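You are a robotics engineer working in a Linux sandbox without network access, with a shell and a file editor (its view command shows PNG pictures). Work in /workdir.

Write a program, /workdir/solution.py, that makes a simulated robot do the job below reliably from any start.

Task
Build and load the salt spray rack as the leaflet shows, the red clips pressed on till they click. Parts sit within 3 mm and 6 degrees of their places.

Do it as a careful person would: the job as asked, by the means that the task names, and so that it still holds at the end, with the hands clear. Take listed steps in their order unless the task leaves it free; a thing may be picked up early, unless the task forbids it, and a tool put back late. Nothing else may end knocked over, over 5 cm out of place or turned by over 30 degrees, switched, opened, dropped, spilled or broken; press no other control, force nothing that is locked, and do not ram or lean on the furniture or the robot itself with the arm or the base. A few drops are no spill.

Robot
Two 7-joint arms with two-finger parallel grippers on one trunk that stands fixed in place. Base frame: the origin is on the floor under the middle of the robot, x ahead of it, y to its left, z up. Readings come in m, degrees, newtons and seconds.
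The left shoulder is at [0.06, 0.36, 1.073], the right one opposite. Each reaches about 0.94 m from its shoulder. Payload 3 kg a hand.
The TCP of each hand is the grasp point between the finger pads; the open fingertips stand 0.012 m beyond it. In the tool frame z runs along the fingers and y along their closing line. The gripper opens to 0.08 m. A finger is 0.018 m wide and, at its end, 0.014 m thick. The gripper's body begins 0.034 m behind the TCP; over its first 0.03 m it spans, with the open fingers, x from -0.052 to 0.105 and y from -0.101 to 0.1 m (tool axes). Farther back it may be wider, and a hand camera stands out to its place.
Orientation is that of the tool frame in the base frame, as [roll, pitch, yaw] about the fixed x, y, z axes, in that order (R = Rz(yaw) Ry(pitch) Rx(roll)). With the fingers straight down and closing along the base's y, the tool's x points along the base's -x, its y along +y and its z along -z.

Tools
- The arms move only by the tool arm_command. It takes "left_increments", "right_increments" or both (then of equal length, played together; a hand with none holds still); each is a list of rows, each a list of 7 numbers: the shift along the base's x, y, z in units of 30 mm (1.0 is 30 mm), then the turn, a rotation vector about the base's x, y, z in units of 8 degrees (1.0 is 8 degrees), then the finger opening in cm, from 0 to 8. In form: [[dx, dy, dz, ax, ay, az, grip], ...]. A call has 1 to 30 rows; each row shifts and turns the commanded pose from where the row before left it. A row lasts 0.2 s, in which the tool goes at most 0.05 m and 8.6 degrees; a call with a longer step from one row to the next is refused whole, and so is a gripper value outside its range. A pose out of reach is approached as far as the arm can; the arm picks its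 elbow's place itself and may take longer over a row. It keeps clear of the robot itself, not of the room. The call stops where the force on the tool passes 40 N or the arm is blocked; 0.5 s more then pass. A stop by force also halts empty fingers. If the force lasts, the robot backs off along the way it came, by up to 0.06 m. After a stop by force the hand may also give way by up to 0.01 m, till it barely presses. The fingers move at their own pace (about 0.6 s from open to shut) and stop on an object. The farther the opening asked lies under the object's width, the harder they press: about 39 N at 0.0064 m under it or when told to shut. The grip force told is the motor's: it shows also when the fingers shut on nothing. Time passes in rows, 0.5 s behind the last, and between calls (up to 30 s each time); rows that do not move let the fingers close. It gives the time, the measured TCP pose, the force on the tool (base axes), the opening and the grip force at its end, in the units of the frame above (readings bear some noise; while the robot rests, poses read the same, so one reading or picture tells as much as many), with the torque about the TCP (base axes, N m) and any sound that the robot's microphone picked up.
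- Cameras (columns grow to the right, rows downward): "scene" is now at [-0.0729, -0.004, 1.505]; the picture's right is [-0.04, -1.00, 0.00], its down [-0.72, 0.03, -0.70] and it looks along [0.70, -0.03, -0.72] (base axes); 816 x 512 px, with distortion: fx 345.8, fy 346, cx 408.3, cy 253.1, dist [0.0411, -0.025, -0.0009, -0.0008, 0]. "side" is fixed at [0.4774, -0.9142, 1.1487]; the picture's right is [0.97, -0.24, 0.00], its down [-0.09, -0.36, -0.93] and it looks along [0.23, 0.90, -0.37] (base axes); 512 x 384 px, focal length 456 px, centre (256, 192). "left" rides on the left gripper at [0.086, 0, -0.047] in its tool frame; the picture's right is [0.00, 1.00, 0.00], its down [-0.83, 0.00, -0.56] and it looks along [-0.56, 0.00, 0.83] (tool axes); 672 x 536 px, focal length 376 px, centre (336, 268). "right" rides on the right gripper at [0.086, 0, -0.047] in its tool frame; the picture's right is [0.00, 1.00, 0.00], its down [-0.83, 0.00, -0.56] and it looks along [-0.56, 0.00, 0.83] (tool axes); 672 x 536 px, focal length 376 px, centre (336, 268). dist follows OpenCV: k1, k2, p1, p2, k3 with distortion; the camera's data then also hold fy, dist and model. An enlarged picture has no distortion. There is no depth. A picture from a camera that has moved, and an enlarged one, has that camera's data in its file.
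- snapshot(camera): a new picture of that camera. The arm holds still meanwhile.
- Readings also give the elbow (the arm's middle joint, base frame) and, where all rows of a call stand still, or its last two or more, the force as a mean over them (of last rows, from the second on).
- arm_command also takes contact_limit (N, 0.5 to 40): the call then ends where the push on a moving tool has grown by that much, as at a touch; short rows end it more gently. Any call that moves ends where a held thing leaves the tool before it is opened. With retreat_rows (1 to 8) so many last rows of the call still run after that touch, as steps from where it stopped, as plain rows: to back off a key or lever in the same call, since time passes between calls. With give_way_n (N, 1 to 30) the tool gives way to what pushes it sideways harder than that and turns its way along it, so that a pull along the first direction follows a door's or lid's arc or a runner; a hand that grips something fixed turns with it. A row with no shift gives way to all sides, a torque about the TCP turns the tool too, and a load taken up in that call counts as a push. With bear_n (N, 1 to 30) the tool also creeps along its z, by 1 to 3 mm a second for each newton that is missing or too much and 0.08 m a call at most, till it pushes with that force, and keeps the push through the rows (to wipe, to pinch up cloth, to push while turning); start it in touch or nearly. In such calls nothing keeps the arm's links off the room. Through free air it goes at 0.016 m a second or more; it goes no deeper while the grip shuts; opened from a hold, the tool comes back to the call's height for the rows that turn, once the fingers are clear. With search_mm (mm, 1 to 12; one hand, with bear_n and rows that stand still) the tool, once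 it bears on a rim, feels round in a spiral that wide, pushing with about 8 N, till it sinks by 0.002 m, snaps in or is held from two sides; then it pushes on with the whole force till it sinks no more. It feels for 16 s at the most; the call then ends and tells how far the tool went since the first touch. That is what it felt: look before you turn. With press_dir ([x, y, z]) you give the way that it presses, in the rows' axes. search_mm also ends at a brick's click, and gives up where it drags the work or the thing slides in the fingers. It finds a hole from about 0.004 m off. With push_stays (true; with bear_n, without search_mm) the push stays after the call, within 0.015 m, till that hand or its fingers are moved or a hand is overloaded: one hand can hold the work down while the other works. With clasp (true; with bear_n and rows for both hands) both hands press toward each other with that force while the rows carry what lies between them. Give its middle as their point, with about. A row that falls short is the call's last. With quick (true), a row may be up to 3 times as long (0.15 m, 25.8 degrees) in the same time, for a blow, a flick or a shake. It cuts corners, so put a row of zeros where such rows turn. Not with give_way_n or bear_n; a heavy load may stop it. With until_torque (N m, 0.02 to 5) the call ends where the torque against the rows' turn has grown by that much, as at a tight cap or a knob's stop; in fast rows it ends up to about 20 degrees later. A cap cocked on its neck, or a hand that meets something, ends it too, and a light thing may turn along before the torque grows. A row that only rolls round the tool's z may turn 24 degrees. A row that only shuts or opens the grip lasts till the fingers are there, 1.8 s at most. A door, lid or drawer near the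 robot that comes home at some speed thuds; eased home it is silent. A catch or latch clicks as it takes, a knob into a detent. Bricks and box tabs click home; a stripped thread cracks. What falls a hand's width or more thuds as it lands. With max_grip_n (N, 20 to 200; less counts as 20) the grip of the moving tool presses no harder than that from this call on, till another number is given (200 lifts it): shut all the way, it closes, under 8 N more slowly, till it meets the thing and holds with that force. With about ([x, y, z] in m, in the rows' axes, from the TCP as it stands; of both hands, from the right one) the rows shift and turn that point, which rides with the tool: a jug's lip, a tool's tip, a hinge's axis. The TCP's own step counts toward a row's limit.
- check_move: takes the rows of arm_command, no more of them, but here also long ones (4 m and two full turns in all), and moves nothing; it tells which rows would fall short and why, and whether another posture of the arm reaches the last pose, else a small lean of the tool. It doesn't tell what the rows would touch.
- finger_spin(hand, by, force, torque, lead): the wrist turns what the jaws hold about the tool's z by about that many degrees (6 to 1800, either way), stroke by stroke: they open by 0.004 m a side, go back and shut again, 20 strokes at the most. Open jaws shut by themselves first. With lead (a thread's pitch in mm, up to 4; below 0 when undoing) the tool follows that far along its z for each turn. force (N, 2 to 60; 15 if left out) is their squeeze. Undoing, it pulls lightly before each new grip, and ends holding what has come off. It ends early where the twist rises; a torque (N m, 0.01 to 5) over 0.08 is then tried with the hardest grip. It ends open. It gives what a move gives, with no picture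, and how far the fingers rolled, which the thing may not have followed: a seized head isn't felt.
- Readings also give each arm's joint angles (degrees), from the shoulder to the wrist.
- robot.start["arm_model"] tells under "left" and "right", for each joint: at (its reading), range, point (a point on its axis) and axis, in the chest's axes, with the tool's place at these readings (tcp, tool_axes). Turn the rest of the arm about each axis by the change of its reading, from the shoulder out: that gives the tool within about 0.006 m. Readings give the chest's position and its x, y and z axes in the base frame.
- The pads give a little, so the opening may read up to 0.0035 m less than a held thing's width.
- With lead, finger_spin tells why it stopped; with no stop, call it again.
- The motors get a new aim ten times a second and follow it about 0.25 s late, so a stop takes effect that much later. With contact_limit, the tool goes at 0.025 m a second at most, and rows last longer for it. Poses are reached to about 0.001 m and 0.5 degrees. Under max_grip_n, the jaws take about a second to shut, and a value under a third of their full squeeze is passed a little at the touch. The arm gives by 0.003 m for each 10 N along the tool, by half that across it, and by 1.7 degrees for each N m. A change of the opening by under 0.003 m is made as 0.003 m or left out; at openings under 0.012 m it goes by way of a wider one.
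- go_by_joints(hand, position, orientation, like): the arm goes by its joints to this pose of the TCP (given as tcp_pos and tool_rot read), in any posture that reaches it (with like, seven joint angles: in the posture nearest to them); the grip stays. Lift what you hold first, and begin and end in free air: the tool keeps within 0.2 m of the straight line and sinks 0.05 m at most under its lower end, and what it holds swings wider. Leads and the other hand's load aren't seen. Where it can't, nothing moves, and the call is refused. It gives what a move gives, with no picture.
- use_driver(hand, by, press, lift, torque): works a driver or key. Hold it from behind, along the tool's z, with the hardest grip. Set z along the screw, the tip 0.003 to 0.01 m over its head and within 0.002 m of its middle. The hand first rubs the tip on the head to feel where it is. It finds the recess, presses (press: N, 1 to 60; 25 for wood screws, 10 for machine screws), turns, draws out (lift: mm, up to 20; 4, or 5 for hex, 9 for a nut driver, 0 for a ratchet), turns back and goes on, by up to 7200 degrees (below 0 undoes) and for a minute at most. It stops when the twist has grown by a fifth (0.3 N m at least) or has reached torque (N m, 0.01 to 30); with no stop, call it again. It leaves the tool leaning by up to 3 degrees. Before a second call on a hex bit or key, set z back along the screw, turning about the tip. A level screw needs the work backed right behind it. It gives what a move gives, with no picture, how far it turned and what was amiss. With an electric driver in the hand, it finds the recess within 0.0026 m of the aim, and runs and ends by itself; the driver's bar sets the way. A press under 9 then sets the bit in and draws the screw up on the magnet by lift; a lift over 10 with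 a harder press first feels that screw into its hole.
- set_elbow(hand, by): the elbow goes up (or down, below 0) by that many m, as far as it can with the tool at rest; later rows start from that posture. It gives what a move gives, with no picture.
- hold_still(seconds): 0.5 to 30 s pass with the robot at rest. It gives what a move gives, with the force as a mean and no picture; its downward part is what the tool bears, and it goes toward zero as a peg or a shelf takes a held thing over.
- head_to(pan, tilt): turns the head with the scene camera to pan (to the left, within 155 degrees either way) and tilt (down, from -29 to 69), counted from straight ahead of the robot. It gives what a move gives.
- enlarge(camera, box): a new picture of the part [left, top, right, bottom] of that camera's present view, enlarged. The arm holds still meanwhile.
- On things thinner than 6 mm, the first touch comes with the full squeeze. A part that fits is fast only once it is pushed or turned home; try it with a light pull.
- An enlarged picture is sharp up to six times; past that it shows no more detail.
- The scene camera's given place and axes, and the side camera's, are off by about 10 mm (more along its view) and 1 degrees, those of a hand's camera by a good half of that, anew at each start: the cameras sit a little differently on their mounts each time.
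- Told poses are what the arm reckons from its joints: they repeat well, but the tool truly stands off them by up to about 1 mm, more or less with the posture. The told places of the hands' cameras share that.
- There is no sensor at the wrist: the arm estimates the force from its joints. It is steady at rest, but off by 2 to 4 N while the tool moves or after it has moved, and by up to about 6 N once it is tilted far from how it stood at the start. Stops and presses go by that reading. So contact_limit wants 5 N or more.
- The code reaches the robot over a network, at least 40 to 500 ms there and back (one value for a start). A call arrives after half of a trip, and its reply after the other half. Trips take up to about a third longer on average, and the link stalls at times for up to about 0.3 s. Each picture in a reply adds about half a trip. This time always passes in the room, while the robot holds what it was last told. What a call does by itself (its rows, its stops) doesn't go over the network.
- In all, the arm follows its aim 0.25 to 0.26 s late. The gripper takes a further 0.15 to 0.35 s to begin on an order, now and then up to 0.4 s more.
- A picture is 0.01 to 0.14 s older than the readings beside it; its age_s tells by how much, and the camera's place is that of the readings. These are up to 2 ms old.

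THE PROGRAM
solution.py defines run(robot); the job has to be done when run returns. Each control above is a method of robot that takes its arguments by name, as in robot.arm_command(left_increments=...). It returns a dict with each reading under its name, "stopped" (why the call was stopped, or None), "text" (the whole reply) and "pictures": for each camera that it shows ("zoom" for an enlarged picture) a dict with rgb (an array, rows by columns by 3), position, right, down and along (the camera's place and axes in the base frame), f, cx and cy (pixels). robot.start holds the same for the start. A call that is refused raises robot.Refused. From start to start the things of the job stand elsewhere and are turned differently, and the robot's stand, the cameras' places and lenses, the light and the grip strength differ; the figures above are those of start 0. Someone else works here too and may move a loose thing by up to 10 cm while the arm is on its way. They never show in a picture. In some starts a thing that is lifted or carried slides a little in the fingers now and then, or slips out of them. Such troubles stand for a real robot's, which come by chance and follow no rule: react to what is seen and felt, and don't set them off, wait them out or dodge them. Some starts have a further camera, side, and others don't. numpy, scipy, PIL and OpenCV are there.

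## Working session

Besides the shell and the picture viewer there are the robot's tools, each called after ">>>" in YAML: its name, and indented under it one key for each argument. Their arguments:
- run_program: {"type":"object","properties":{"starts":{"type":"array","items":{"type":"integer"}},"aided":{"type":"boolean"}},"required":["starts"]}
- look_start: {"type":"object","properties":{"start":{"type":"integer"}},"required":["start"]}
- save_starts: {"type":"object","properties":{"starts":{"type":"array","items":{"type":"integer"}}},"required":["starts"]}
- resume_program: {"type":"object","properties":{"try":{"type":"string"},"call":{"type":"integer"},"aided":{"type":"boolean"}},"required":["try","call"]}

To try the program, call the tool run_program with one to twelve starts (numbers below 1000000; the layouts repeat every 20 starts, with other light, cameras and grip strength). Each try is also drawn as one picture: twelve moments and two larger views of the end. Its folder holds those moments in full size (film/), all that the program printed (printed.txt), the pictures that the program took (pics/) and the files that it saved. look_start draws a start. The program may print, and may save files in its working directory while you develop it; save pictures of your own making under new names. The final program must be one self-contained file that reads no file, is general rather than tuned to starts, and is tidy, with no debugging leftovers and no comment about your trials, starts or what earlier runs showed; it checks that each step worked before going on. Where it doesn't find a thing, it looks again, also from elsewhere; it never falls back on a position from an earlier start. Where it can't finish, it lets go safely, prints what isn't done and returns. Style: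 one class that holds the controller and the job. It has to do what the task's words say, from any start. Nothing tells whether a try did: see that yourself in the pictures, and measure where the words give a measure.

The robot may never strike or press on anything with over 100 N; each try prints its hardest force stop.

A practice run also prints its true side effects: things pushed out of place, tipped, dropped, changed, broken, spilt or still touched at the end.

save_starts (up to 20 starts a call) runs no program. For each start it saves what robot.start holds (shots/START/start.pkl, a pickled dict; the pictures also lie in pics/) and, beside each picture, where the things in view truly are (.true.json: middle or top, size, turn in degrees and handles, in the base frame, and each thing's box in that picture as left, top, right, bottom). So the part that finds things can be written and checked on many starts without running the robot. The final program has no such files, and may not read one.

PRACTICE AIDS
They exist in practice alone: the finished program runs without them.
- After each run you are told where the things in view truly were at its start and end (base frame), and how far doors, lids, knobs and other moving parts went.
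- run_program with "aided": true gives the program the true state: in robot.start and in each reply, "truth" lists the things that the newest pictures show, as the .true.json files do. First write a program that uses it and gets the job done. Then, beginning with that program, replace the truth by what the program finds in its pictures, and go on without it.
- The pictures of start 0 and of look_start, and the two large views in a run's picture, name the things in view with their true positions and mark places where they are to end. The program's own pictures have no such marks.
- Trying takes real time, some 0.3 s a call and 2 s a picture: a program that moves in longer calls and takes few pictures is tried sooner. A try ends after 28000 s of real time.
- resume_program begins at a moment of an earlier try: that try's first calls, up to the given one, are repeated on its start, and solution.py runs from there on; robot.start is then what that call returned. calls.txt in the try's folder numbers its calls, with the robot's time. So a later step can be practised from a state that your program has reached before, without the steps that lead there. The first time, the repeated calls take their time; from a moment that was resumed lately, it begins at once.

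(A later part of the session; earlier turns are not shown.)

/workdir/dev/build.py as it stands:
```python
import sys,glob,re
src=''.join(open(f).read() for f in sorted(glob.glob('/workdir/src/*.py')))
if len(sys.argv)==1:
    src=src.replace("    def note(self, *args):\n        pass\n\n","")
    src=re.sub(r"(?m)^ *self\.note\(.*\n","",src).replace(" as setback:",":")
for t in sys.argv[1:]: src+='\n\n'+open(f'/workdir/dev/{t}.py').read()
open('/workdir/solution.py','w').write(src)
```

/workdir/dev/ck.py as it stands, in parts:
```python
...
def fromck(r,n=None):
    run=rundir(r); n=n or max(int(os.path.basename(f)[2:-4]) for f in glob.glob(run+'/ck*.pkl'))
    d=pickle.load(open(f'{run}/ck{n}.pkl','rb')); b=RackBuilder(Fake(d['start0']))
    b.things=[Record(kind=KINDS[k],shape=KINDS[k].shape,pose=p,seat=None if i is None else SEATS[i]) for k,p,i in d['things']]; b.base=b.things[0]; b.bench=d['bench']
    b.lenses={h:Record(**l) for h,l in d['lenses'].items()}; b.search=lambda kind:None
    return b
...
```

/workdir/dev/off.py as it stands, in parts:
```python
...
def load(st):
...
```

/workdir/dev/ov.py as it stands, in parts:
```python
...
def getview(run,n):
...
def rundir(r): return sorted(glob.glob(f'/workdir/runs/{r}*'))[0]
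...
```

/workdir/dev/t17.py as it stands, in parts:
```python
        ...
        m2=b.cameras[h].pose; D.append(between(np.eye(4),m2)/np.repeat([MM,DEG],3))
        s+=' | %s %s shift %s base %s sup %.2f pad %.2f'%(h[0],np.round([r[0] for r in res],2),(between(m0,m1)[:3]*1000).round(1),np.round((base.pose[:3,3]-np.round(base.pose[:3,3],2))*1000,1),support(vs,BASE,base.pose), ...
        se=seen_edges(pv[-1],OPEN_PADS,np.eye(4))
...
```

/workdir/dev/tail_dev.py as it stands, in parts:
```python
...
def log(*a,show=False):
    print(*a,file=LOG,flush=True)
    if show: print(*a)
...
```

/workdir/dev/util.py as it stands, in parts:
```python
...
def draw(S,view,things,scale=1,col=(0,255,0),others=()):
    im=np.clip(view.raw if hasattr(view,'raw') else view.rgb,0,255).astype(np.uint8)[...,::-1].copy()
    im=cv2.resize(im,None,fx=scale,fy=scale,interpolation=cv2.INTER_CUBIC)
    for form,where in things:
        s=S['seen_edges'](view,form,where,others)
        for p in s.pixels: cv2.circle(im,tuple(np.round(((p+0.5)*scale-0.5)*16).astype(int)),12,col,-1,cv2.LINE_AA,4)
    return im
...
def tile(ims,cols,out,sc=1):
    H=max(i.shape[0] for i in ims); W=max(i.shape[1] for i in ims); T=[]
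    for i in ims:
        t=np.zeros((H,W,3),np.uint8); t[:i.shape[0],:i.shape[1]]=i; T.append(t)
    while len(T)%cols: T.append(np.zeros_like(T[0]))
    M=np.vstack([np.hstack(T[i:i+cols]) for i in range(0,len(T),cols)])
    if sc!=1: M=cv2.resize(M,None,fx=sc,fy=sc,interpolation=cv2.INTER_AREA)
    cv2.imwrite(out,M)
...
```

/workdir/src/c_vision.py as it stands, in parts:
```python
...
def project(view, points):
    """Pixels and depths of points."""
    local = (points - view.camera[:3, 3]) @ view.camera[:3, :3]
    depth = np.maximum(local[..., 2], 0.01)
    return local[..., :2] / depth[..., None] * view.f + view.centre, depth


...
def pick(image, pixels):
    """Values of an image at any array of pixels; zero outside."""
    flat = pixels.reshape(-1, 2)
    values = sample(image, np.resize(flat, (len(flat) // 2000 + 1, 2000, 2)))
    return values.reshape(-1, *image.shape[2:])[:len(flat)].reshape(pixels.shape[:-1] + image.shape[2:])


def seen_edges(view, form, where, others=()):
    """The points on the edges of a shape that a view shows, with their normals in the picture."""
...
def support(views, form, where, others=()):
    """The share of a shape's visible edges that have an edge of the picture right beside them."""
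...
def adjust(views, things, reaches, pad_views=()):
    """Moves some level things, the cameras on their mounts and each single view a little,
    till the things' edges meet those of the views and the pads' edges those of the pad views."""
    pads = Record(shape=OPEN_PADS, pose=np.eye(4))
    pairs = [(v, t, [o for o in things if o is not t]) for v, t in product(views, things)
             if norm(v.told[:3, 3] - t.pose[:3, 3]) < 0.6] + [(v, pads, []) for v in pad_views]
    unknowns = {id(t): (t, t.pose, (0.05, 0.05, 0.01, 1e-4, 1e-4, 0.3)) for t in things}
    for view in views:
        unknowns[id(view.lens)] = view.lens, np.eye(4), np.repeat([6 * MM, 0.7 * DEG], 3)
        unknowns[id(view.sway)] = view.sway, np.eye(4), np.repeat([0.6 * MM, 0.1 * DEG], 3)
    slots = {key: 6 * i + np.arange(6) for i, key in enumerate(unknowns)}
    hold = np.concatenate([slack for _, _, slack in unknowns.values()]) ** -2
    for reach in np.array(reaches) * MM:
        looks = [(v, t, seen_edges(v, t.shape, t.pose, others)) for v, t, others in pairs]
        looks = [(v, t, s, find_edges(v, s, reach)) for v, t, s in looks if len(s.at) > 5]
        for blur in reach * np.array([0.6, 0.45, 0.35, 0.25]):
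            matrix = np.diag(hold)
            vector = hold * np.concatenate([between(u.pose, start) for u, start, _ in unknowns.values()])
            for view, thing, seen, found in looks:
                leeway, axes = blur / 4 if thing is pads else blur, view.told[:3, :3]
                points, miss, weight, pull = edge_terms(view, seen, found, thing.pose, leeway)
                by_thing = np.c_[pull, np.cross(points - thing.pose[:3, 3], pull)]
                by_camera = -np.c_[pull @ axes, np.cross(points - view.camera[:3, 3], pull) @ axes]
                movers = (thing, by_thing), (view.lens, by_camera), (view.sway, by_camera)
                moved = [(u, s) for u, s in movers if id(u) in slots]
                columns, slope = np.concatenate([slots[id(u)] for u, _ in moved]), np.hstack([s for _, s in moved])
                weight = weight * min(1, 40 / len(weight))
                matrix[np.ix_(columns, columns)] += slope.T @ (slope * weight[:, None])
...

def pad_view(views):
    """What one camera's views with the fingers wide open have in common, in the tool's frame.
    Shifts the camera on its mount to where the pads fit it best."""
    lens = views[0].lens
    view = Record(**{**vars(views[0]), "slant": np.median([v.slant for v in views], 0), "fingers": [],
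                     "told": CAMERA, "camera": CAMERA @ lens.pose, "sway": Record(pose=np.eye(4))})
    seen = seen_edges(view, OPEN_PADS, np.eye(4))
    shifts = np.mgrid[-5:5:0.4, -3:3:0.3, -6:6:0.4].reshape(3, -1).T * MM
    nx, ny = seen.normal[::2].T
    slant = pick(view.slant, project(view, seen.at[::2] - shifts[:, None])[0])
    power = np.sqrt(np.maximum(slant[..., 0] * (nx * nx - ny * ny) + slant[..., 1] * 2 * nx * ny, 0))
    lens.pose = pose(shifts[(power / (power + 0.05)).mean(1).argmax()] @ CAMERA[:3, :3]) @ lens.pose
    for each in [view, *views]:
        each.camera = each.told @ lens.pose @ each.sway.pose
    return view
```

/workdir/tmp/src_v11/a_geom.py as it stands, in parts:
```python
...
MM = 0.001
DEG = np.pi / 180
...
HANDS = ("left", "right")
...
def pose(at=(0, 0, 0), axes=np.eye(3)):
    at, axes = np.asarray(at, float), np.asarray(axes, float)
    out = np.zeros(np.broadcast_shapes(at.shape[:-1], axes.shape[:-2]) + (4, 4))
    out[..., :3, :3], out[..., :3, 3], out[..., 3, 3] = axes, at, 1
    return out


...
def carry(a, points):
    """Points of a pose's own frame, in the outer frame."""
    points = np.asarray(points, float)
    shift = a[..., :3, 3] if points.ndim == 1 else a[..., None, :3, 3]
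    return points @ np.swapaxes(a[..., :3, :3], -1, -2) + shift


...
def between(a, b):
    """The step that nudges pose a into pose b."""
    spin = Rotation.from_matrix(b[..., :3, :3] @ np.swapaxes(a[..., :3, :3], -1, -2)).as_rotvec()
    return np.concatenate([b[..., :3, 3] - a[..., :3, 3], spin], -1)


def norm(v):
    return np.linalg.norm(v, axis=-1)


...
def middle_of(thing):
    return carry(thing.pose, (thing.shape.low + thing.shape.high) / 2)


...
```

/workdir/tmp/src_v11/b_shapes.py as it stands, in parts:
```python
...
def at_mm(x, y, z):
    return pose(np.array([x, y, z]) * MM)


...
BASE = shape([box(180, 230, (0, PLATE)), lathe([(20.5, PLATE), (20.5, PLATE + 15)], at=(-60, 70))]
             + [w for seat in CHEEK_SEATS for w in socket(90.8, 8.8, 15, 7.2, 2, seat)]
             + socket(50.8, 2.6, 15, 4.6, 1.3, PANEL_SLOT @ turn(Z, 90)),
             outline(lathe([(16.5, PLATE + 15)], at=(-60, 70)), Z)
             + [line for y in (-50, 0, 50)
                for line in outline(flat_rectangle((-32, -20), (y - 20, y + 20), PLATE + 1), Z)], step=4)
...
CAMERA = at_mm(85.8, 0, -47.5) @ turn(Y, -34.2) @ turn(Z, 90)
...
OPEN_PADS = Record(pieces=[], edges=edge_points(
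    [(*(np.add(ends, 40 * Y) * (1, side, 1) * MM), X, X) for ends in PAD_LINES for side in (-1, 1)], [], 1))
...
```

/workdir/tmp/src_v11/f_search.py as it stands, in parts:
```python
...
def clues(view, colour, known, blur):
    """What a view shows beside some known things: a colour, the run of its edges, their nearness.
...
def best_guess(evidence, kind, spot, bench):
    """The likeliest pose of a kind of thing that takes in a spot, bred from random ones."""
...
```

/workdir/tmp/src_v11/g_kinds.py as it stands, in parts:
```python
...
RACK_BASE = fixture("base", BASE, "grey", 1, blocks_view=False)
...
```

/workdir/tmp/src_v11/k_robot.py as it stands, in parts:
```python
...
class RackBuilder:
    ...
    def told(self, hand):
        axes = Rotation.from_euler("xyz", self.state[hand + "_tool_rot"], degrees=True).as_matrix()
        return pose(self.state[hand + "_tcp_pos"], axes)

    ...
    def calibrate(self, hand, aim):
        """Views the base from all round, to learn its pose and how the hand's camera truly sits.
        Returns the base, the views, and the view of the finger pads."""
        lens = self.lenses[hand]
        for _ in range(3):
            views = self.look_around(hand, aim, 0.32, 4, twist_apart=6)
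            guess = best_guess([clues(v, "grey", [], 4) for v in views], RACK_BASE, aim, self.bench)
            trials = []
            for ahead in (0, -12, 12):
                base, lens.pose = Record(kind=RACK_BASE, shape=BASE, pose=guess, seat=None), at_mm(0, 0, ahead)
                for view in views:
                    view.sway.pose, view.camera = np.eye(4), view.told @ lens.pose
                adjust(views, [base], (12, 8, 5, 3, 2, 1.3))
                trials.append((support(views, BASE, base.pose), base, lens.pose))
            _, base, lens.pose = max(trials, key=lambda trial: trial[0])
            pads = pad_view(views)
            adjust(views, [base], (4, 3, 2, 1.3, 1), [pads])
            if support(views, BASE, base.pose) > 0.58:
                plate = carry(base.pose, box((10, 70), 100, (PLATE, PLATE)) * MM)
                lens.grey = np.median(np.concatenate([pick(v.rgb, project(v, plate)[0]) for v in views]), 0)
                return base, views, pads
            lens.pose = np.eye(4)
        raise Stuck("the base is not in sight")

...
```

```bash
cd /workdir/dev; export OMP_NUM_THREADS=1; cat ov.py | head -40; cat > t49.py <<'E'
from ck import *
for name in sys.argv[1:]:
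  for run in sorted(glob.glob(f'/workdir/runs/{name}*')):
    nm=run.split('/')[-1]; n=min(int(os.path.basename(f)[2:-4]) for f in glob.glob(run+'/ck*.pkl')); b=fromck(nm,n)
    sh={h:[] for h in HANDS}; hand=None
    for l in open(run+'/log.txt'):
        if ' look ' in l: hand='left' if ' look l' in l else 'right'
        if l.startswith('   base base'): sh[hand].append(float(l.split()[3]))
    print(nm,np.round(b.base.pose[:3,3],4),*['%s %s %s base %.2f'%(h[0],np.round(between(np.eye(4),l.pose)[:3]*1000,1),np.round(between(np.eye(4),l.pose)[3:]/DEG,1),np.median(sh[h] or [0])) for h,l in b.lenses.items()])
E
python t49.py 036 037
```

```text
"""ov.py RUN n1 n2 ... : overlays of logged views"""
from off import *
KINDS={k.name:k for k in BOARDS+CLUTTER+PARTS+[RACK_BASE]}
def getview(run,n):
    while not os.path.exists(f"{run}/v{n}.pkl"): n+=1
    d=pickle.load(open(f'{run}/v{n}.pkl','rb')); rgb=cv2.imread(f'{run}/v{n}.png')[...,::-1].copy()
    v=make_view(dict(d['pic'],rgb=rgb),Record(**d['lenses'][d['hand']])); v.raw=rgb
    v.fingers=[Record(shape=FINGER,pose=p) for p in d['fingers']]
    things=[Record(kind=KINDS[k],shape=KINDS[k].shape,pose=p,seat=s) for k,p,s in d['things']]
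    fits=[]
    if os.path.exists(f'{run}/v{n}.fits'):
        with open(f'{run}/v{n}.fits','rb') as f:
            while True:
                try: fits.append(pickle.load(f))
                except EOFError: break
    return v,d,things,fits
def rundir(r): return sorted(glob.glob(f'/workdir/runs/{r}*'))[0]
if __name__=='__main__':
    run=rundir(sys.argv[1]); ims=[]
    for n in sys.argv[2:]:
        v,d,things,fits=getview(run,int(n))
        im=draw(S,v,[(KINDS[k].shape,p) for w,k,p in fits if w!='base'] if fits else [(t.shape,t.pose) for t in things if not t.kind.fixture])
        cv2.putText(im,n+' '+' '.join(w for w,_,_ in fits),(5,20),0,0.7,(0,255,255),2); ims.append(im)
    tile(ims,3 if len(ims)>4 else 2,'/workdir/tmp/a.png',0.75 if len(ims)>4 else 1)
036_start140 [ 0.7401 -0.0503  0.7399] l [-4.7  4.6 -7.8] [-0.3  0.1 -0.6] base 0.86 r [-5.1 -0.9 -5.7] [0.3 0.4 0.5] base 0.85
036_start142 [ 0.7903 -0.0508  0.7397] l [1.2 1.8 1.7] [ 0.   0.  -0.1] base 0.85 r [ 1.6 -1.7 -9.5] [ 0.4  0.2 -0. ] base 0.87
036_start143 [7.399e-01 2.000e-04 7.394e-01] l [-2.3 -1.  10.6] [ 0.2 -0.5  0.3] base 0.85 r [-7.2  2.4 -9.8] [ 0.2 -0.3  0. ] base 0.82
036_start150 [0.7401 0.0496 0.7394] l [3.  1.4 9.1] [ 0.  0. -0.] base 0.86 r [ 2.2 -1.8  3.5] [ 0.1 -0.2 -0.4] base 0.83
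036_start151 [0.7907 0.0996 0.7395] l [  4.5   3.1 -14.5] [0.4 0.2 0.2] base 0.82 r [ 1.4 -1.7 -1.4] [-0.2 -0.4 -0.1] base 0.82
036_start152 [7.406e-01 6.000e-04 7.394e-01] l [5.  3.9 1.9] [ 0.3 -0.  -0.3] base 0.89 r [ 1.4  3.3 10.7] [0.2 0.  0.2] base 0.86
037_start141 [ 0.7908 -0.0995  0.7401] l [ -0.3   4.9 -11.9] [ 0.4 -0.4  0.2] base 0.85 r [-1.9 -0.8  8.6] [-0.5  0.   0.4] base 0.89
037_start146 [7.893e-01 5.000e-04 7.398e-01] l [ 1.  -7.5  2.3] [ 0.6 -0.4 -0.3] base 0.86 r [3.2 7.1 1.7] [-0.1  0.4  0.5] base 0.81
037_start148 [ 0.7404 -0.0008  0.7389] l [-4.1 -0.  -4.5] [0.1 0.6 0. ] base 0.86 r [-6.6 -2.2 -6. ] [-0.  -0.1 -0.3] base 0.81
037_start149 [ 0.7897 -0.049   0.7374] l [  2.9   0.5 -15. ] [ 0.8 -0.4 -0. ] base 0.79 r [-0.5 -0.2  8. ] [ 0.2 -0.4 -0.1] base 0.84
037_start153 [ 0.7404 -0.0506  0.7399] l [-2.4 -0.6 -4.6] [-0.   0.1  0.4] base 0.90 r [-2.7 -3.9 -5.5] [ 0.4 -0.6  0.2] base 0.83
037_start154 [0.7907 0.0501 0.7395] l [-5.1 -1.4  0.6] [-0.2  0.4  0.5] base 0.84 r [ 1.6  1.8 12.9] [-0.6  0.4  0.1] base 0.80
037_start156 [ 0.7892 -0.049   0.7399] l [-4.8 -0.6 13.1] [-0.9 -0.2 -0.2] base 0.88 r [ -6.8   2.9 -14.2] [ 0.2 -0.   0.4] base 0.89
037_start158 [ 0.7905 -0.0996  0.7379] l [ 3.2 -2.2  5.4] [ 0.  -0.3 -0. ] base 0.88 r [  4.    3.6 -14.6] [-0.2 -0.4 -0.1] base 0.85
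```

```bash
cd /workdir/dev; export OMP_NUM_THREADS=1; ls ../runs/037_start156/v*.png | sed 's/.*\/v//; s/.png//' | sort -n | head -34 | tr '\n' ' '; cat > t50.py <<'E'
"""t50.py RUN ck n...: all things of a checkpoint drawn in views"""
from ck import *
from off import draw,tile,S
r,ck=sys.argv[1:3]; b=fromck(r,int(ck)); run=rundir(r); ims=[]
for n in sys.argv[3:]:
    v,d,_,_=getview(run,int(n)); v.lens=b.lenses[d['hand']]; v.camera=v.told@v.lens.pose
    im=draw(S,v,[(t.shape,t.pose) for t in b.things]); cv2.putText(im,n,(5,20),0,0.7,(0,255,255),2); ims.append(im)
tile(ims,3 if len(ims)>4 else 2,'/workdir/tmp/a.png',0.75 if len(ims)>4 else 1)
for t in b.things: print(t.kind.name,np.round(middle_of(t),3),np.round(t.pose[:3,2],2),round(np.degrees(np.arctan2(t.pose[1,0],t.pose[0,0]))))
E
python t50.py 037_start156 47 13 15 17 19
```

```text
6 8 10 12 14 16 18 20 22 24 26 28 33 35 37 39 41 43 45 47 50 54 57 63 67 70 76 81 84 86 88 90 92 94 base [ 0.789 -0.049  0.757] [-0.  0.  1.] 0
specimen board [ 0.749 -0.309  0.757] [ 0. -0.  1.] 0
frame board [0.761 0.258 0.751] [0. 0. 1.] 8
leaflet [ 1.105 -0.097  0.871] [-0. -0.  1.] 16
tub [ 1.062 -0.547  0.81 ] [ 0. -0.  1.] 1
rag [0.931 0.494 0.772] [-0. -0.  1.] 160
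cheek [0.685 0.334 0.787] [-0.   -0.01  1.  ] 8
cheek [0.694 0.27  0.787] [ 0. -0.  1.] 8
bar [0.808 0.263 0.763] [-0.06  0.01  1.  ] 7
bar [0.907 0.251 0.748] [0.33 0.05 0.94] -173
clip [ 0.635 -0.141  0.748] [ 0.98 -0.21  0.  ] 78
clip [0.61  0.253 0.747] [ 1.    0.01 -0.06] -89
funnel [ 0.895 -0.298  0.771] [0. 0. 1.] 16
panel [ 0.784 -0.377  0.782] [ 0.02 -0.01  1.  ] 0
collector [ 0.751 -0.172  0.768] [-0.21  0.87  0.45] -161
yellow bolt [ 0.714 -0.239  0.775] [-0.02 -0.01  1.  ] 0
yellow bolt [ 0.654 -0.24   0.775] [-0.  0.  1.] 0
black bolt [ 0.676 -0.472  0.766] [-0.  0.  1.] 27
black bolt [ 0.796 -0.307  0.775] [-0.  0.  1.] -11
zinc bolt [ 0.618 -0.47   0.766] [0. 0. 1.] -23
zinc bolt [ 0.75  -0.447  0.766] [-0.  0.  1.] -13
```

View /workdir/tmp/a.png

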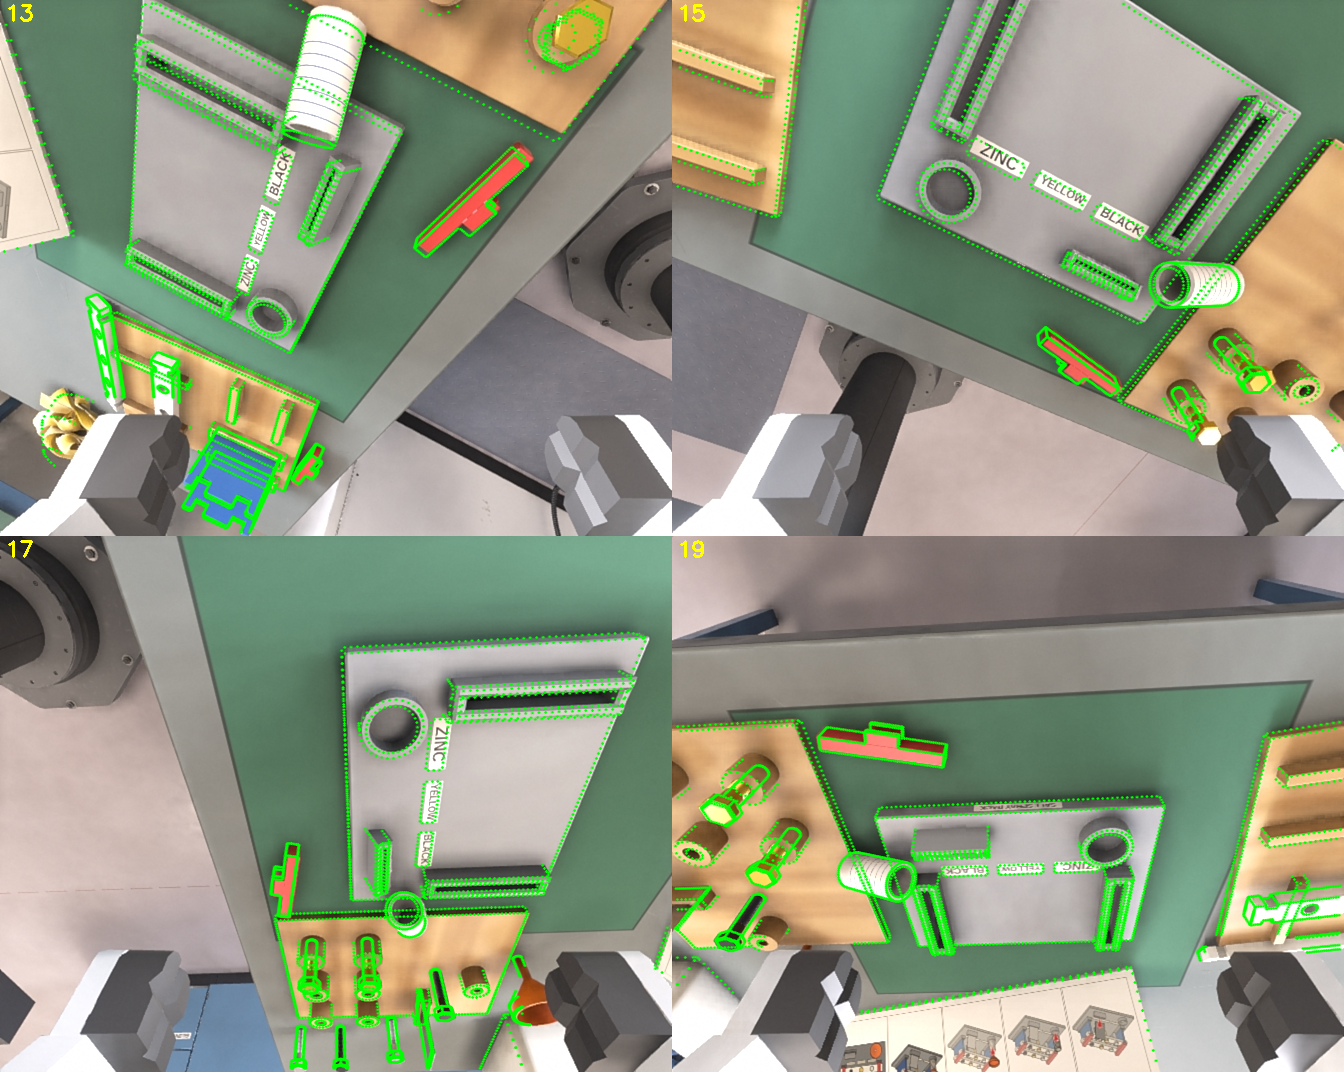

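```bash
cd /workdir/dev; export OMP_NUM_THREADS=1; sed -n 1,24p ../runs/037_start156/log.txt | cut -c1-170; cat > t51.py <<'E'
"""t51.py RUN n n n n: replay a calibration"""
from ck import *
from off import draw,tile,S
r=sys.argv[1]; run=rundir(r); n=min(int(os.path.basename(f)[2:-4]) for f in glob.glob(run+'/ck*.pkl')); b=fromck(r,n)
vs=[getview(run,int(k)) for k in sys.argv[2:]]; hand=vs[0][1]['hand']; lens=Record(pose=np.eye(4),grey=np.full(3,150.),f=vs[0][0].f)
views=[v[0] for v in vs]
for v in views: v.lens=lens; v.camera=v.told
aim=vs[0][2][0].pose[:3,3] if vs[0][2] else b.base.pose[:3,3]
f=lambda p: '%s %s'%(np.round(between(np.eye(4),p)[:3]*1000,1),np.round(between(np.eye(4),p)[3:]/DEG,1))
guess=best_guess([clues(v,"grey",[],4) for v in views],RACK_BASE,aim,0.74); print('guess',f(guess)); trials=[]
for ahead in (0,-12,12):
    base,lens.pose=Record(kind=RACK_BASE,shape=BASE,pose=guess,seat=None),at_mm(0,0,ahead)
    for view in views: view.sway.pose,view.camera=np.eye(4),view.told@lens.pose
    adjust(views,[base],(12,8,5,3,2,1.3)); trials.append((support(views,BASE,base.pose),base,lens.pose)); print('%.2f'%trials[-1][0],f(base.pose),f(lens.pose))
_,base,lens.pose=max(trials,key=lambda t:t[0]); pads=pad_view(views); print('pads',f(lens.pose),support([pads],OPEN_PADS,np.eye(4)))
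adjust(views,[base],(4,3,2,1.3,1),[pads]); print('%.2f'%support(views,BASE,base.pose),f(base.pose),f(lens.pose),support([pads],OPEN_PADS,np.eye(4)),[round(support([v],BASE,base.pose),2) for v in views])
ims=[draw(S,v,[(BASE,base.pose)]) for v in views]
for im in ims:
    for p in seen_edges(pads,OPEN_PADS,np.eye(4)).pixels: cv2.circle(im,tuple(np.rint(p).astype(int)),1,(0,0,255),-1)
tile(ims,2,'/workdir/tmp/a.png',1)
E
python t51.py 037_start156 14 16 18 20; python t51.py 037_start156 6 8 10 12
```

```text
  #2 4s arm_c r n=11  pos [0.4196, -0.4499, 1.0738] F [1.4, 2.1, 1.6] op 0.08 gf 0.0 j [-18, -32, 3, 149, 2, 62, 44] |   
  #3 6s go_by l n=0 {'hand': 'left', 'position': [0.6301, 0.36, 1.0131], 'orientation': [180.0, 0.0, 120.00000000000001], 'like': [0.005731489732622427, 7.22506704613254,
  #4 11s arm_c l n=20  pos [0.6301, -0.1282, 0.9584] F [0.2, -1.8, -1.6] op 0.08 gf 0.0 j [41, 44, 1, 70, -2, 66, 91] |   
  #5 13s arm_c l n=3  pos [0.6294, -0.1269, 0.9546] F [0.5, -0.9, -0.4] op 0.08 gf 0.0 j [40, 44, 1, 71, -2, 66, 91] |   
  #6 look l off [-0.3 -0.4  0.3] [-0.  -0.1  0.1]
  #7 16s arm_c l n=11  pos [0.5955, -0.0315, 0.9533] F [-0.1, -0.6, -0.7] op 0.08 gf 0.1 j [27, 26, 11, 101, -7, 52, 29] |   
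  #8 look l off [-0.1 -0.6  0.7] [-0.  0.  0.]
  #9 20s arm_c l n=11  pos [0.6626, 0.045, 0.9539] F [0.1, -1.4, 0.0] op 0.08 gf 0.1 j [12, 30, 19, 96, -10, 54, -38] |   
  #10 look l off [-0.3 -0.7  0.1] [-0.1  0.   0.1]
  #11 24s arm_c l n=16  pos [0.7393, -0.0345, 0.9713] F [-0.9, -1.3, -0.3] op 0.08 gf 0.0 j [16, 49, 26, 65, -32, 65, -116] |   
  #12 look l off [-0.3 -0.4  0.4] [-0.  -0.   0.1]
  #13 30s arm_c l n=15  pos [0.6679, -0.1555, 0.9527] F [0.5, -2.3, -1.1] op 0.08 gf 0.0 j [23, 54, 34, 62, -46, 66, -186] |   
  #14 look l off [ 0.1 -0.2  0.2] [0.  0.1 0.1]
  #15 34s arm_c l n=16  pos [0.7369, -0.0293, 0.9716] F [0.4, -2.4, -0.8] op 0.08 gf 0.0 j [18, 48, 23, 65, -30, 66, -108] |   
  #16 look l off [-0.3 -0.6  0.6] [-0.  0.  0.]
  #17 38s arm_c l n=13  pos [0.7, 0.0495, 0.9559] F [0.4, -0.9, 0.1] op 0.08 gf 0.0 j [8, 37, 22, 86, -13, 60, -60] |   
  #18 look l off [-0.2 -0.7  0.6] [ 0.  0. -0.]
  #19 42s arm_c l n=15  pos [0.5947, -0.0455, 0.9541] F [0.3, -1.4, -0.2] op 0.08 gf 0.1 j [30, 28, 9, 98, -6, 53, 38] |   
  #20 look l off [ 0.1 -0.3  0.4] [ 0. -0. -0.]
  #21 48s arm_c l n=13  pos [0.7194, 0.132, 1.0036] F [0.1, 0.2, 0.4] op 0.08 gf 0.0 j [25, 30, -7, 87, 2, 64, 89] |   
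  #22 look l off [-0.2 -0.5  0.2] [ 0. -0.  0.]
  #23 51s arm_c l n=11  pos [0.6295, 0.2341, 1.0028] F [0.8, -1.3, -0.3] op 0.08 gf 0.1 j [14, 9, -2, 118, -1, 51, 24] |   
  #24 look l off [-0.3 -0.4  0.3] [0.  0.  0.1]
  #25 54s arm_c l n=11  pos [0.6742, 0.3631, 1.0035] F [-0.8, 0.1, -0.4] op 0.08 gf 0.0 j [1, 14, -1, 110, 2, 54, -51] |   
guess [798.8 -47.  740. ] [0.  0.  0.7]
0.73 [788.9 -51.5 745.8] [-0. -0. -1.] [-3.9  3.8  9.3] [-0.8 -0.7  0.7]
0.54 [791.7 -50.7 737. ] [ 0.  -0.  -0.3] [-6.2  2.7  9.7] [-0.3  0.3  0.5]
0.73 [788.9 -51.5 745.8] [-0. -0. -1.] [-3.9  3.8  9.3] [-0.8 -0.7  0.7]
pads [-2.7 -0.4 12.2] [-0.8 -0.7  0.7] 0.47402597402597413
0.59 [789.1 -51.  741.3] [-0.   0.  -0.8] [-3.2 -0.2 12.3] [-0.6 -0.5  0.6] 0.493421052631579 [np.float64(0.47), np.float64(0.62), np.float64(0.55), np.float64(0.69)]
guess [796.2 -43.6 740. ] [0.  0.  1.7]
0.66 [789.7 -48.7 747.3] [-0.  -0.  -0.3] [-5.2  6.7  6.5] [-0.4 -0.   0.2]
0.58 [790.7 -48.2 739.8] [ 0.  -0.  -0.1] [-7.8  4.1  6.6] [-0.2  0.1  0.1]
0.71 [789.7 -50.2 746.2] [ 0.   0.  -0.3] [-5.   5.8  9.5] [-0.6 -0.2  0.2]
pads [-4.4 -0.2 12.2] [-0.6 -0.2  0.2] 0.5657894736842105
0.44 [790.3 -49.9 744.6] [ 0.   0.  -0.5] [-3.7 -0.2 12.3] [-0.6 -0.3  0.4] 0.5592105263157895 [np.float64(0.35), np.float64(0.36), np.float64(0.48), np.float64(0.55)]
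```

View /workdir/tmp/a.png

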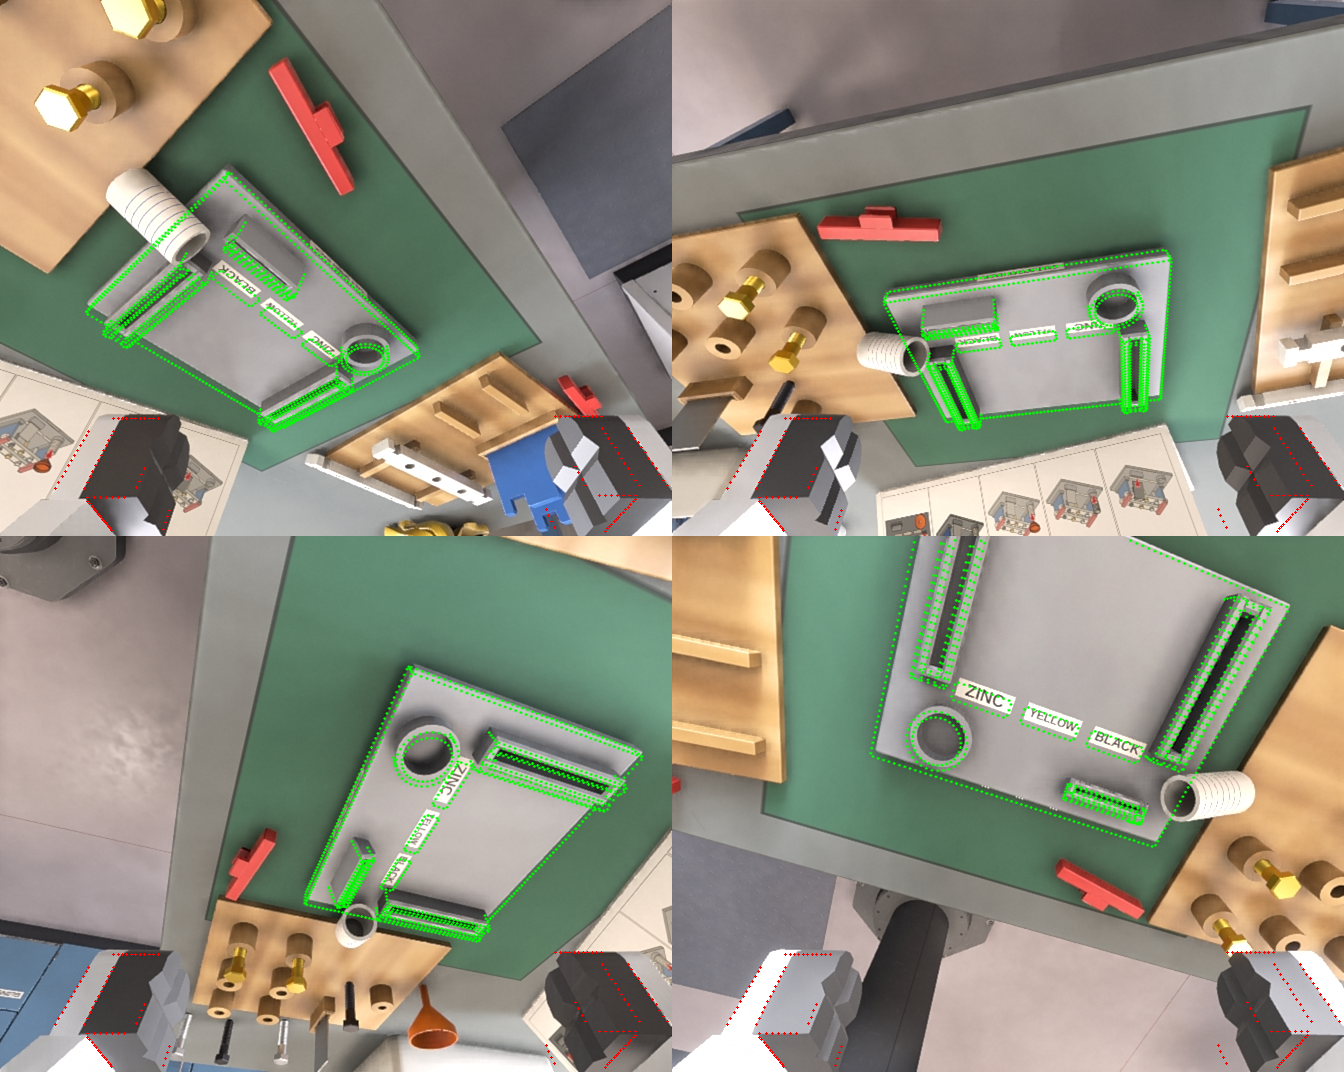

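```bash
cd /workdir/dev; export OMP_NUM_THREADS=1; cat > t52.py <<'E'
"""t52.py RUNS: pad score landscape"""
from ck import *
def groups(run):
    n=min(int(os.path.basename(f)[2:-4]) for f in glob.glob(run+'/ck*.pkl'))
    ns=sorted(k for k in (int(os.path.basename(f)[1:-4]) for f in glob.glob(run+'/v*.pkl')) if k<=n)
    hs=[pickle.load(open(f'{run}/v{k}.pkl','rb'))['hand'] for k in ns]; r=hs.index('right')
    return n,[ns[:4],ns[r:r+4]]
f=lambda p: '%s%s'%(np.round(between(np.eye(4),p)[:3]*1000,1),np.round(between(np.eye(4),p)[3:]/DEG,1))
if __name__=='__main__':
 for name in sys.argv[1:]:
  for run in sorted(glob.glob(f'/workdir/runs/{name}*')):
    n,gs=groups(run); b=fromck(run.split('/')[-1],n)
    for hand,g in zip(HANDS,gs):
        views=[getview(run,k)[0] for k in g]
        view=Record(**{**vars(views[0]),"slant":np.median([v.slant for v in views],0),"fingers":[],"told":CAMERA,"camera":CAMERA@b.lenses[hand].pose})
        sup=support([view],OPEN_PADS,np.eye(4)); view.camera=CAMERA
        seen=seen_edges(view,OPEN_PADS,np.eye(4)); sh=np.mgrid[-12:12:0.4,-12:12:0.4,-24:24:0.8].reshape(3,-1).T*MM
        nx,ny=seen.normal[::2].T; sc=[]
        for part in np.array_split(sh,20):
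            sl=pick(view.slant,project(view,seen.at[::2]-(part@CAMERA[:3,:3].T)[:,None])[0])
            pw=np.sqrt(np.maximum(sl[...,0]*(nx*nx-ny*ny)+sl[...,1]*2*nx*ny,0)); sc.append((pw/(pw+0.05)).mean(1))
        sc=np.concatenate(sc); out=[]
        for _ in range(3):
            i=sc.argmax(); out.append('%.2f%s'%(sc[i],np.round(sh[i]*1000).astype(int))); sc[norm((sh-sh[i])*(1,1,0.3))<2*MM]=0
        print(run[-3:],hand[0],f(b.lenses[hand].pose),'sup %.2f'%sup,*out)
E
(python t52.py 036 > ../tmp/b0.txt 2>&1 &); python t52.py 037 > ../tmp/b1.txt 2>&1; cat ../tmp/b0.txt ../tmp/b1.txt
```

```text
140 l [-4.7  4.6 -7.8][-0.3  0.1 -0.6] sup 0.85 0.71[-4  5 -8] 0.48[ -2   3 -13] 0.46[ -6   3 -12]
140 r [-5.1 -0.9 -5.7][0.3 0.4 0.5] sup 0.85 0.65[-5 -2 -6] 0.47[-7  0 -1] 0.47[ -8  -3 -10]
142 l [1.2 1.8 1.7][ 0.   0.  -0.1] sup 0.85 0.79[1 2 2] 0.49[ 3  0 -1] 0.49[ 0  0 -1]
142 r [ 1.6 -1.7 -9.5][ 0.4  0.2 -0. ] sup 0.85 0.80[ 2 -2 -9] 0.53[  4  -4 -12] 0.52[ 0  0 -5]
143 l [-2.3 -1.  10.6][ 0.2 -0.5  0.3] sup 0.83 0.62[-4 -1 11] 0.46[-1 -3  7] 0.43[-6 -3  7]
143 r [-7.2  2.4 -9.8][ 0.2 -0.3  0. ] sup 0.85 0.77[ -8   2 -10] 0.54[ -6   0 -14] 0.50[-10   0 -14]
150 l [3.  1.4 9.1][ 0.  0. -0.] sup 0.85 0.74[3 1 9] 0.50[6 0 6] 0.48[ 2  2 11]
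150 r [ 2.2 -1.8  3.5][ 0.1 -0.2 -0.4] sup 0.85 0.66[ 2 -2  3] 0.47[ 5 -4 -1] 0.44[ 0 -4  0]
151 l [  4.5   3.1 -14.5][0.4 0.2 0.2] sup 0.85 0.78[  5   2 -14] 0.52[  8   1 -18] 0.50[  3   1 -18]
151 r [ 1.4 -1.7 -1.4][-0.2 -0.4 -0.1] sup 0.85 0.78[ 1 -1 -2] 0.50[ 3 -3 -6] 0.50[-1  0  1]
152 l [5.  3.9 1.9][ 0.3 -0.  -0.3] sup 0.85 0.74[5 4 2] 0.48[ 8  2 -2] 0.47[ 3  2 -2]
152 r [ 1.4  3.3 10.7][0.2 0.  0.2] sup 0.85 0.77[ 1  3 11] 0.47[0 2 9] 0.47[3 2 9]
141 l [ -0.3   4.9 -11.9][ 0.4 -0.4  0.2] sup 0.85 0.77[ -2   4 -12] 0.53[  1   2 -16] 0.51[-4  6 -8]
141 r [-1.9 -0.8  8.6][-0.5  0.   0.4] sup 0.85 0.69[-2  0  8] 0.46[-5 -2  5] 0.46[ 0 -2  5]
146 l [ 1.  -7.5  2.3][ 0.6 -0.4 -0.3] sup 0.50 0.48[  1 -10   4] 0.39[  3 -12   1] 0.35[-2 -7  8]
146 r [3.2 7.1 1.7][-0.1  0.4  0.5] sup 0.85 0.65[4 7 2] 0.50[ 1  6 -2] 0.45[ 6  5 -2]
148 l [-4.1 -0.  -4.5][0.1 0.6 0. ] sup 0.85 0.77[-3  0 -4] 0.51[-2 -2 -7] 0.51[-6 -2 -9]
148 r [-6.6 -2.2 -6. ][-0.  -0.1 -0.3] sup 0.85 0.75[-7 -2 -6] 0.50[ -5  -4 -10] 0.49[-5 -1 -4]
149 l [  2.9   0.5 -15. ][ 0.8 -0.4 -0. ] sup 0.85 0.75[  2  -1 -14] 0.50[  0  -2 -18] 0.50[  4  -2 -18]
149 r [-0.5 -0.2  8. ][ 0.2 -0.4 -0.1] sup 0.85 0.71[-1 -1  8] 0.47[ 1 -2  5] 0.45[ 0  1 10]
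153 l [-2.4 -0.6 -4.6][-0.   0.1  0.4] sup 0.85 0.72[-3 -1 -5] 0.49[ 0 -2 -9] 0.49[-5 -2 -9]
153 r [-2.7 -3.9 -5.5][ 0.4 -0.6  0.2] sup 0.85 0.78[-4 -4 -5] 0.51[-2 -6 -9] 0.51[-2 -3 -2]
154 l [-5.1 -1.4  0.6][-0.2  0.4  0.5] sup 0.85 0.62[-5 -1  1] 0.47[-3 -3 -3] 0.45[-8 -3 -4]
154 r [ 1.6  1.8 12.9][-0.6  0.4  0.1] sup 0.85 0.71[ 2  3 13] 0.44[ 0  4 16] 0.43[ 5  1 10]
156 l [-4.8 -0.6 13.1][-0.9 -0.2 -0.2] sup 0.54 0.63[-7  2 15] 0.45[-5  1 12] 0.39[-5  4 18]
156 r [ -6.8   2.9 -14.2][ 0.2 -0.   0.4] sup 0.85 0.78[ -7   3 -14] 0.53[ -5   1 -18] 0.51[ -9   4 -10]
158 l [ 3.2 -2.2  5.4][ 0.  -0.3 -0. ] sup 0.85 0.76[ 3 -2  6] 0.47[ 5 -4  2] 0.44[ 1 -1  8]
158 r [  4.    3.6 -14.6][-0.2 -0.4 -0.1] sup 0.85 0.80[  3   4 -14] 0.54[  6   2 -19] 0.53[  1   2 -19]
```

```bash
cd /workdir; python - <<'E'
def sub(p,*pairs):
    s=open(p).read()
    for a,b in pairs:
        assert s.count(a)==1,(p,a)
        s=s.replace(a,b)
    open(p,'w').write(s)
s=open('src/c_vision.py').read()
s=s[:s.index('def pad_view(views):')]+'''def pad_view(views):
    """What one camera's views with the fingers wide open have in common, in the tool's frame.
    Shifts the camera on its mount to where the pads fit it best."""
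    lens = views[0].lens
    view = Record(**{**vars(views[0]), "slant": np.median([v.slant for v in views], 0), "fingers": [],
                     "told": CAMERA, "camera": CAMERA, "sway": Record(pose=np.eye(4))})
    seen = seen_edges(view, OPEN_PADS, np.eye(4))
    shifts, scores = np.mgrid[-16:16:0.4, -16:16:0.4, -32:32:0.8].reshape(3, -1).T * MM, []
    nx, ny = seen.normal[::2].T
    for some in np.array_split(shifts @ CAMERA[:3, :3].T, 80):
        slant = pick(view.slant, project(view, seen.at[::2] - some[:, None])[0])
        power = np.sqrt(np.maximum(slant[..., 0] * (nx * nx - ny * ny) + slant[..., 1] * 2 * nx * ny, 0))
        scores.append((power / (power + 0.05)).mean(1))
    lens.pose = pose(shifts[np.concatenate(scores).argmax()])
    for each in [view, *views]:
        each.camera = each.told @ lens.pose @ each.sway.pose
    return view
'''
open('src/c_vision.py','w').write(s)
s=open('src/k_robot.py').read()
old=s[s.index('''            guess = best_guess([clues(v, "grey", [], 4) for v in views], RACK_BASE, aim, self.bench)
            trials = []'''):s.index("                plate = carry(")]
new='''            pads = pad_view(views)
            guess = best_guess([clues(v, "grey", [], 4) for v in views], RACK_BASE, aim, self.bench)
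            base = Record(kind=RACK_BASE, shape=BASE, pose=guess, seat=None)
            adjust(views, [base], (12, 8, 5, 3, 2, 1.3, 1), [pads])
            if support(views, BASE, base.pose) > 0.62 and support([pads], OPEN_PADS, np.eye(4)) > 0.68:
'''
s=s.replace(old,new).replace('''                return base, views, pads
            lens.pose = np.eye(4)
''','''                return base, views, pads
''')
open('src/k_robot.py','w').write(s)
sub('src/c_vision.py',("leeway, axes = blur / 4 if thing is pads else blur, view.told[:3, :3]","leeway, axes = min(blur / 4, 0.5 * MM) if thing is pads else blur, view.told[:3, :3]"),
("view.lens, np.eye(4), np.repeat([6 * MM, 0.7 * DEG], 3)","view.lens, np.eye(4), np.repeat([10 * MM, 0.7 * DEG], 3)"))
E
python dev/build.py tail_dev; cd dev; cat > t53.py <<'E'
"""t53.py RUNS: calibration regression"""
from t52 import *
import time
rows=[]
for name in sys.argv[1:]:
  for run in sorted(glob.glob(f'/workdir/runs/{name}*')):
    if not os.path.exists(run+'/v6.pkl') and not os.path.exists(run+'/v5.pkl'): continue
    n,gs=groups(run); b=fromck(run.split('/')[-1],n)
    true=np.round(b.base.pose[:3,3]/0.01)*0.01; true[2]=0.74
    for hand,g in zip(HANDS,gs):
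        vs=[getview(run,k) for k in g]; views=[v[0] for v in vs]; lens=Record(pose=np.eye(4),grey=np.full(3,150.),f=views[0].f)
        for v in views: v.lens=lens
        aim=vs[0][2][0].pose[:3,3] if hand=='left' else true
        t0=time.time(); pads=pad_view(views); t1=time.time()-t0
        base=Record(kind=RACK_BASE,shape=BASE,pose=best_guess([clues(v,"grey",[],4) for v in views],RACK_BASE,aim,0.74),seat=None)
        adjust(views,[base],(12,8,5,3,2,1.3,1),[pads])
        e=between(pose(true),base.pose); r=(support(views,BASE,base.pose),support([pads],OPEN_PADS,np.eye(4)),*e[:3]*1000,e[5]/DEG); rows.append(r)
        if r[0]<0.72 or r[1]<0.8 or norm(e[:3])>1.8*MM or run[-3:] in('146','156'): print(run[-3:],hand[0],np.round(r,2),f(lens.pose),'was',f(b.lenses[hand].pose),flush=True)
rows=np.array(rows); print(len(rows),'min',rows.min(0).round(2),'mean',rows.mean(0).round(2),'sd',rows.std(0).round(2),'%.1fs'%t1)
E
export OMP_NUM_THREADS=1; (timeout 570 python t53.py 036 031 029 025 > ../tmp/b0.txt 2>&1 &); timeout 570 python t53.py 037 028 024 023 022 > ../tmp/b1.txt 2>&1; sleep 20; cat ../tmp/b0.txt ../tmp/b1.txt
```

```text
Traceback (most recent call last):
  File "/workdir/dev/t53.py", line 13, in <module>
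    aim=vs[0][2][0].pose[:3,3] if hand=='left' else true
        ~~~~~~~~^^^
IndexError: list index out of range
Traceback (most recent call last):
  File "/workdir/dev/t53.py", line 13, in <module>
    aim=vs[0][2][0].pose[:3,3] if hand=='left' else true
        ~~~~~~~~^^^
IndexError: list index out of range
```

```bash
cd /workdir/dev; export OMP_NUM_THREADS=1; sed -i "s/aim=vs\[0\]\[2\]\[0\].pose\[:3,3\] if hand=='left' else true/aim=true+np.r_[RANDOM.normal(0,0.015,2),0]/" t53.py; (timeout 570 python t53.py 036 031 029 025 > ../tmp/b0.txt 2>&1 &); timeout 570 python t53.py 037 028 024 023 022 > ../tmp/b1.txt 2>&1; sleep 30; cat ../tmp/b0.txt ../tmp/b1.txt
```

```text
151 l [ 0.74  0.85  1.28  0.1  -1.42  0.1 ] [  4.4   3.3 -14.5][0.5 0.3 0.1] was [  4.5   3.1 -14.5][0.4 0.2 0.2]
120 l [ 0.75  0.85  0.6   1.12 -1.84  0.27] [-6.6  0.9  9.3][-0.6 -0.2  0.2] was [-6.1  0.7  9.3][-0.7 -0.4  0.4]
124 r [ 0.78  0.85 -0.98  1.82 -0.21  0.09] [ 0.6 -0.2 -2.3][ 0.2 -0.2  0.2] was [ 0.6 -0.3 -2.2][ 0.1 -0.3  0.3]
133 l [ 0.71  0.85 -0.51  1.29 -1.64  0.01] [ 1.3  2.6 -0.1][ 0.  -0.2 -0.2] was [ 1.2  2.4 -0. ][-0.1 -0.2 -0.3]
133 r [ 0.79  0.85  1.15 -0.35 -1.42 -0.05] [-0.3  3.8 10.3][ 0.7  0.4 -0.2] was [-0.5  3.7 10.3][ 0.6  0.4 -0.2]
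131 r [ 0.78  0.79  0.12  1.25 -0.88  0.11] [-7.  -4.  11.9][ 0.1 -0.1  0.1] was [-6.8 -4.1 11.9][ 0.  -0.2  0.1]
141 r [ 0.79  0.85  1.64  1.39 -0.8   0.04] [-1.8 -0.5  8.5][-0.4 -0.   0.5] was [-1.9 -0.8  8.6][-0.5  0.   0.4]
148 l [ 0.77  0.85  0.45  0.31 -2.06  0.17] [-4.2  0.2 -4.5][ 0.2  0.7 -0. ] was [-4.1 -0.  -4.5][0.1 0.6 0. ]
148 r [ 0.77  0.85  0.49 -1.96 -0.54 -0.08] [-6.5 -2.1 -6.1][ 0.  -0.2 -0.2] was [-6.6 -2.2 -6. ][-0.  -0.1 -0.3]
149 l [ 0.75  0.85  1.14 -0.34 -6.08  0.02] [  3.    1.5 -14.9][ 1.2 -0.4 -0. ] was [  2.9   0.5 -15. ][ 0.8 -0.4 -0. ]
149 r [ 0.77  0.85 -1.29  1.6  -0.85  0.04] [-0.7 -0.2  7.8][ 0.3 -0.3 -0.2] was [-0.5 -0.2  8. ][ 0.2 -0.4 -0.1]
156 l [ 0.77  0.82 -0.04 -0.67 -1.09  0.11] [-7.2  1.7 15.9][-0.6  0.  -0.2] was [-4.8 -0.6 13.1][-0.9 -0.2 -0.2]
156 r [ 0.75  0.85 -1.02  1.11 -0.73  0.07] [ -6.8   3.1 -14.2][ 0.3 -0.   0.4] was [ -6.8   2.9 -14.2][ 0.2 -0.   0.4]
158 l [ 0.74  0.85  1.11  0.99 -1.12  0.14] [ 3.  -2.1  5.3][ 0.1 -0.2 -0.1] was [ 3.2 -2.2  5.4][ 0.  -0.3 -0. ]
158 r [ 0.77  0.85  0.38  0.24 -3.62  0.03] [  3.9   4.1 -14.6][ 0.1 -0.3 -0.1] was [  4.    3.6 -14.6][-0.2 -0.4 -0.1]
111 r [ 0.76  0.85 -0.3  -1.69 -0.63 -0.02] [-0.1  4.   0.7][ 0.4 -0.3 -0.7] was [-0.1  3.9  0.7][ 0.4 -0.4 -0.7]
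t85 l [ 0.71  0.85  0.93 -0.7   0.31  0.05] [ -4.6   3.6 -11.1][ 0.2 -0.1  0.4] was [ -4.4   3.5 -11.1][ 0.2 -0.2  0.5]
t85 r [ 0.76  0.8  -0.19 -0.25 -0.55 -0.07] [ -0.3 -11.2   2.4][-0.1 -0.2 -0.4] was [ -0.3 -11.3   2.4][-0.2 -0.3 -0.3]
t89 r [ 0.74  0.82  0.11 -2.26 -1.69 -0.09] [-6.8 -3.2  6.6][0.8 0.2 0.3] was [-6.7 -3.3  6.5][0.8 0.2 0.3]
t94 r [ 0.7   0.83  0.28 -1.92 -0.14  0.02] [ 2.1 -7.2  3.1][-0.3 -0.   0.7] was [ 2.1 -7.3  3.1][-0.4 -0.   0.7]
34 min [ 0.7   0.8  -1.29 -2.26 -6.08 -0.15] mean [ 0.76  0.85  0.33 -0.21 -0.86  0.02] sd [0.02 0.01 0.69 0.9  1.16 0.07] 2.1s
```

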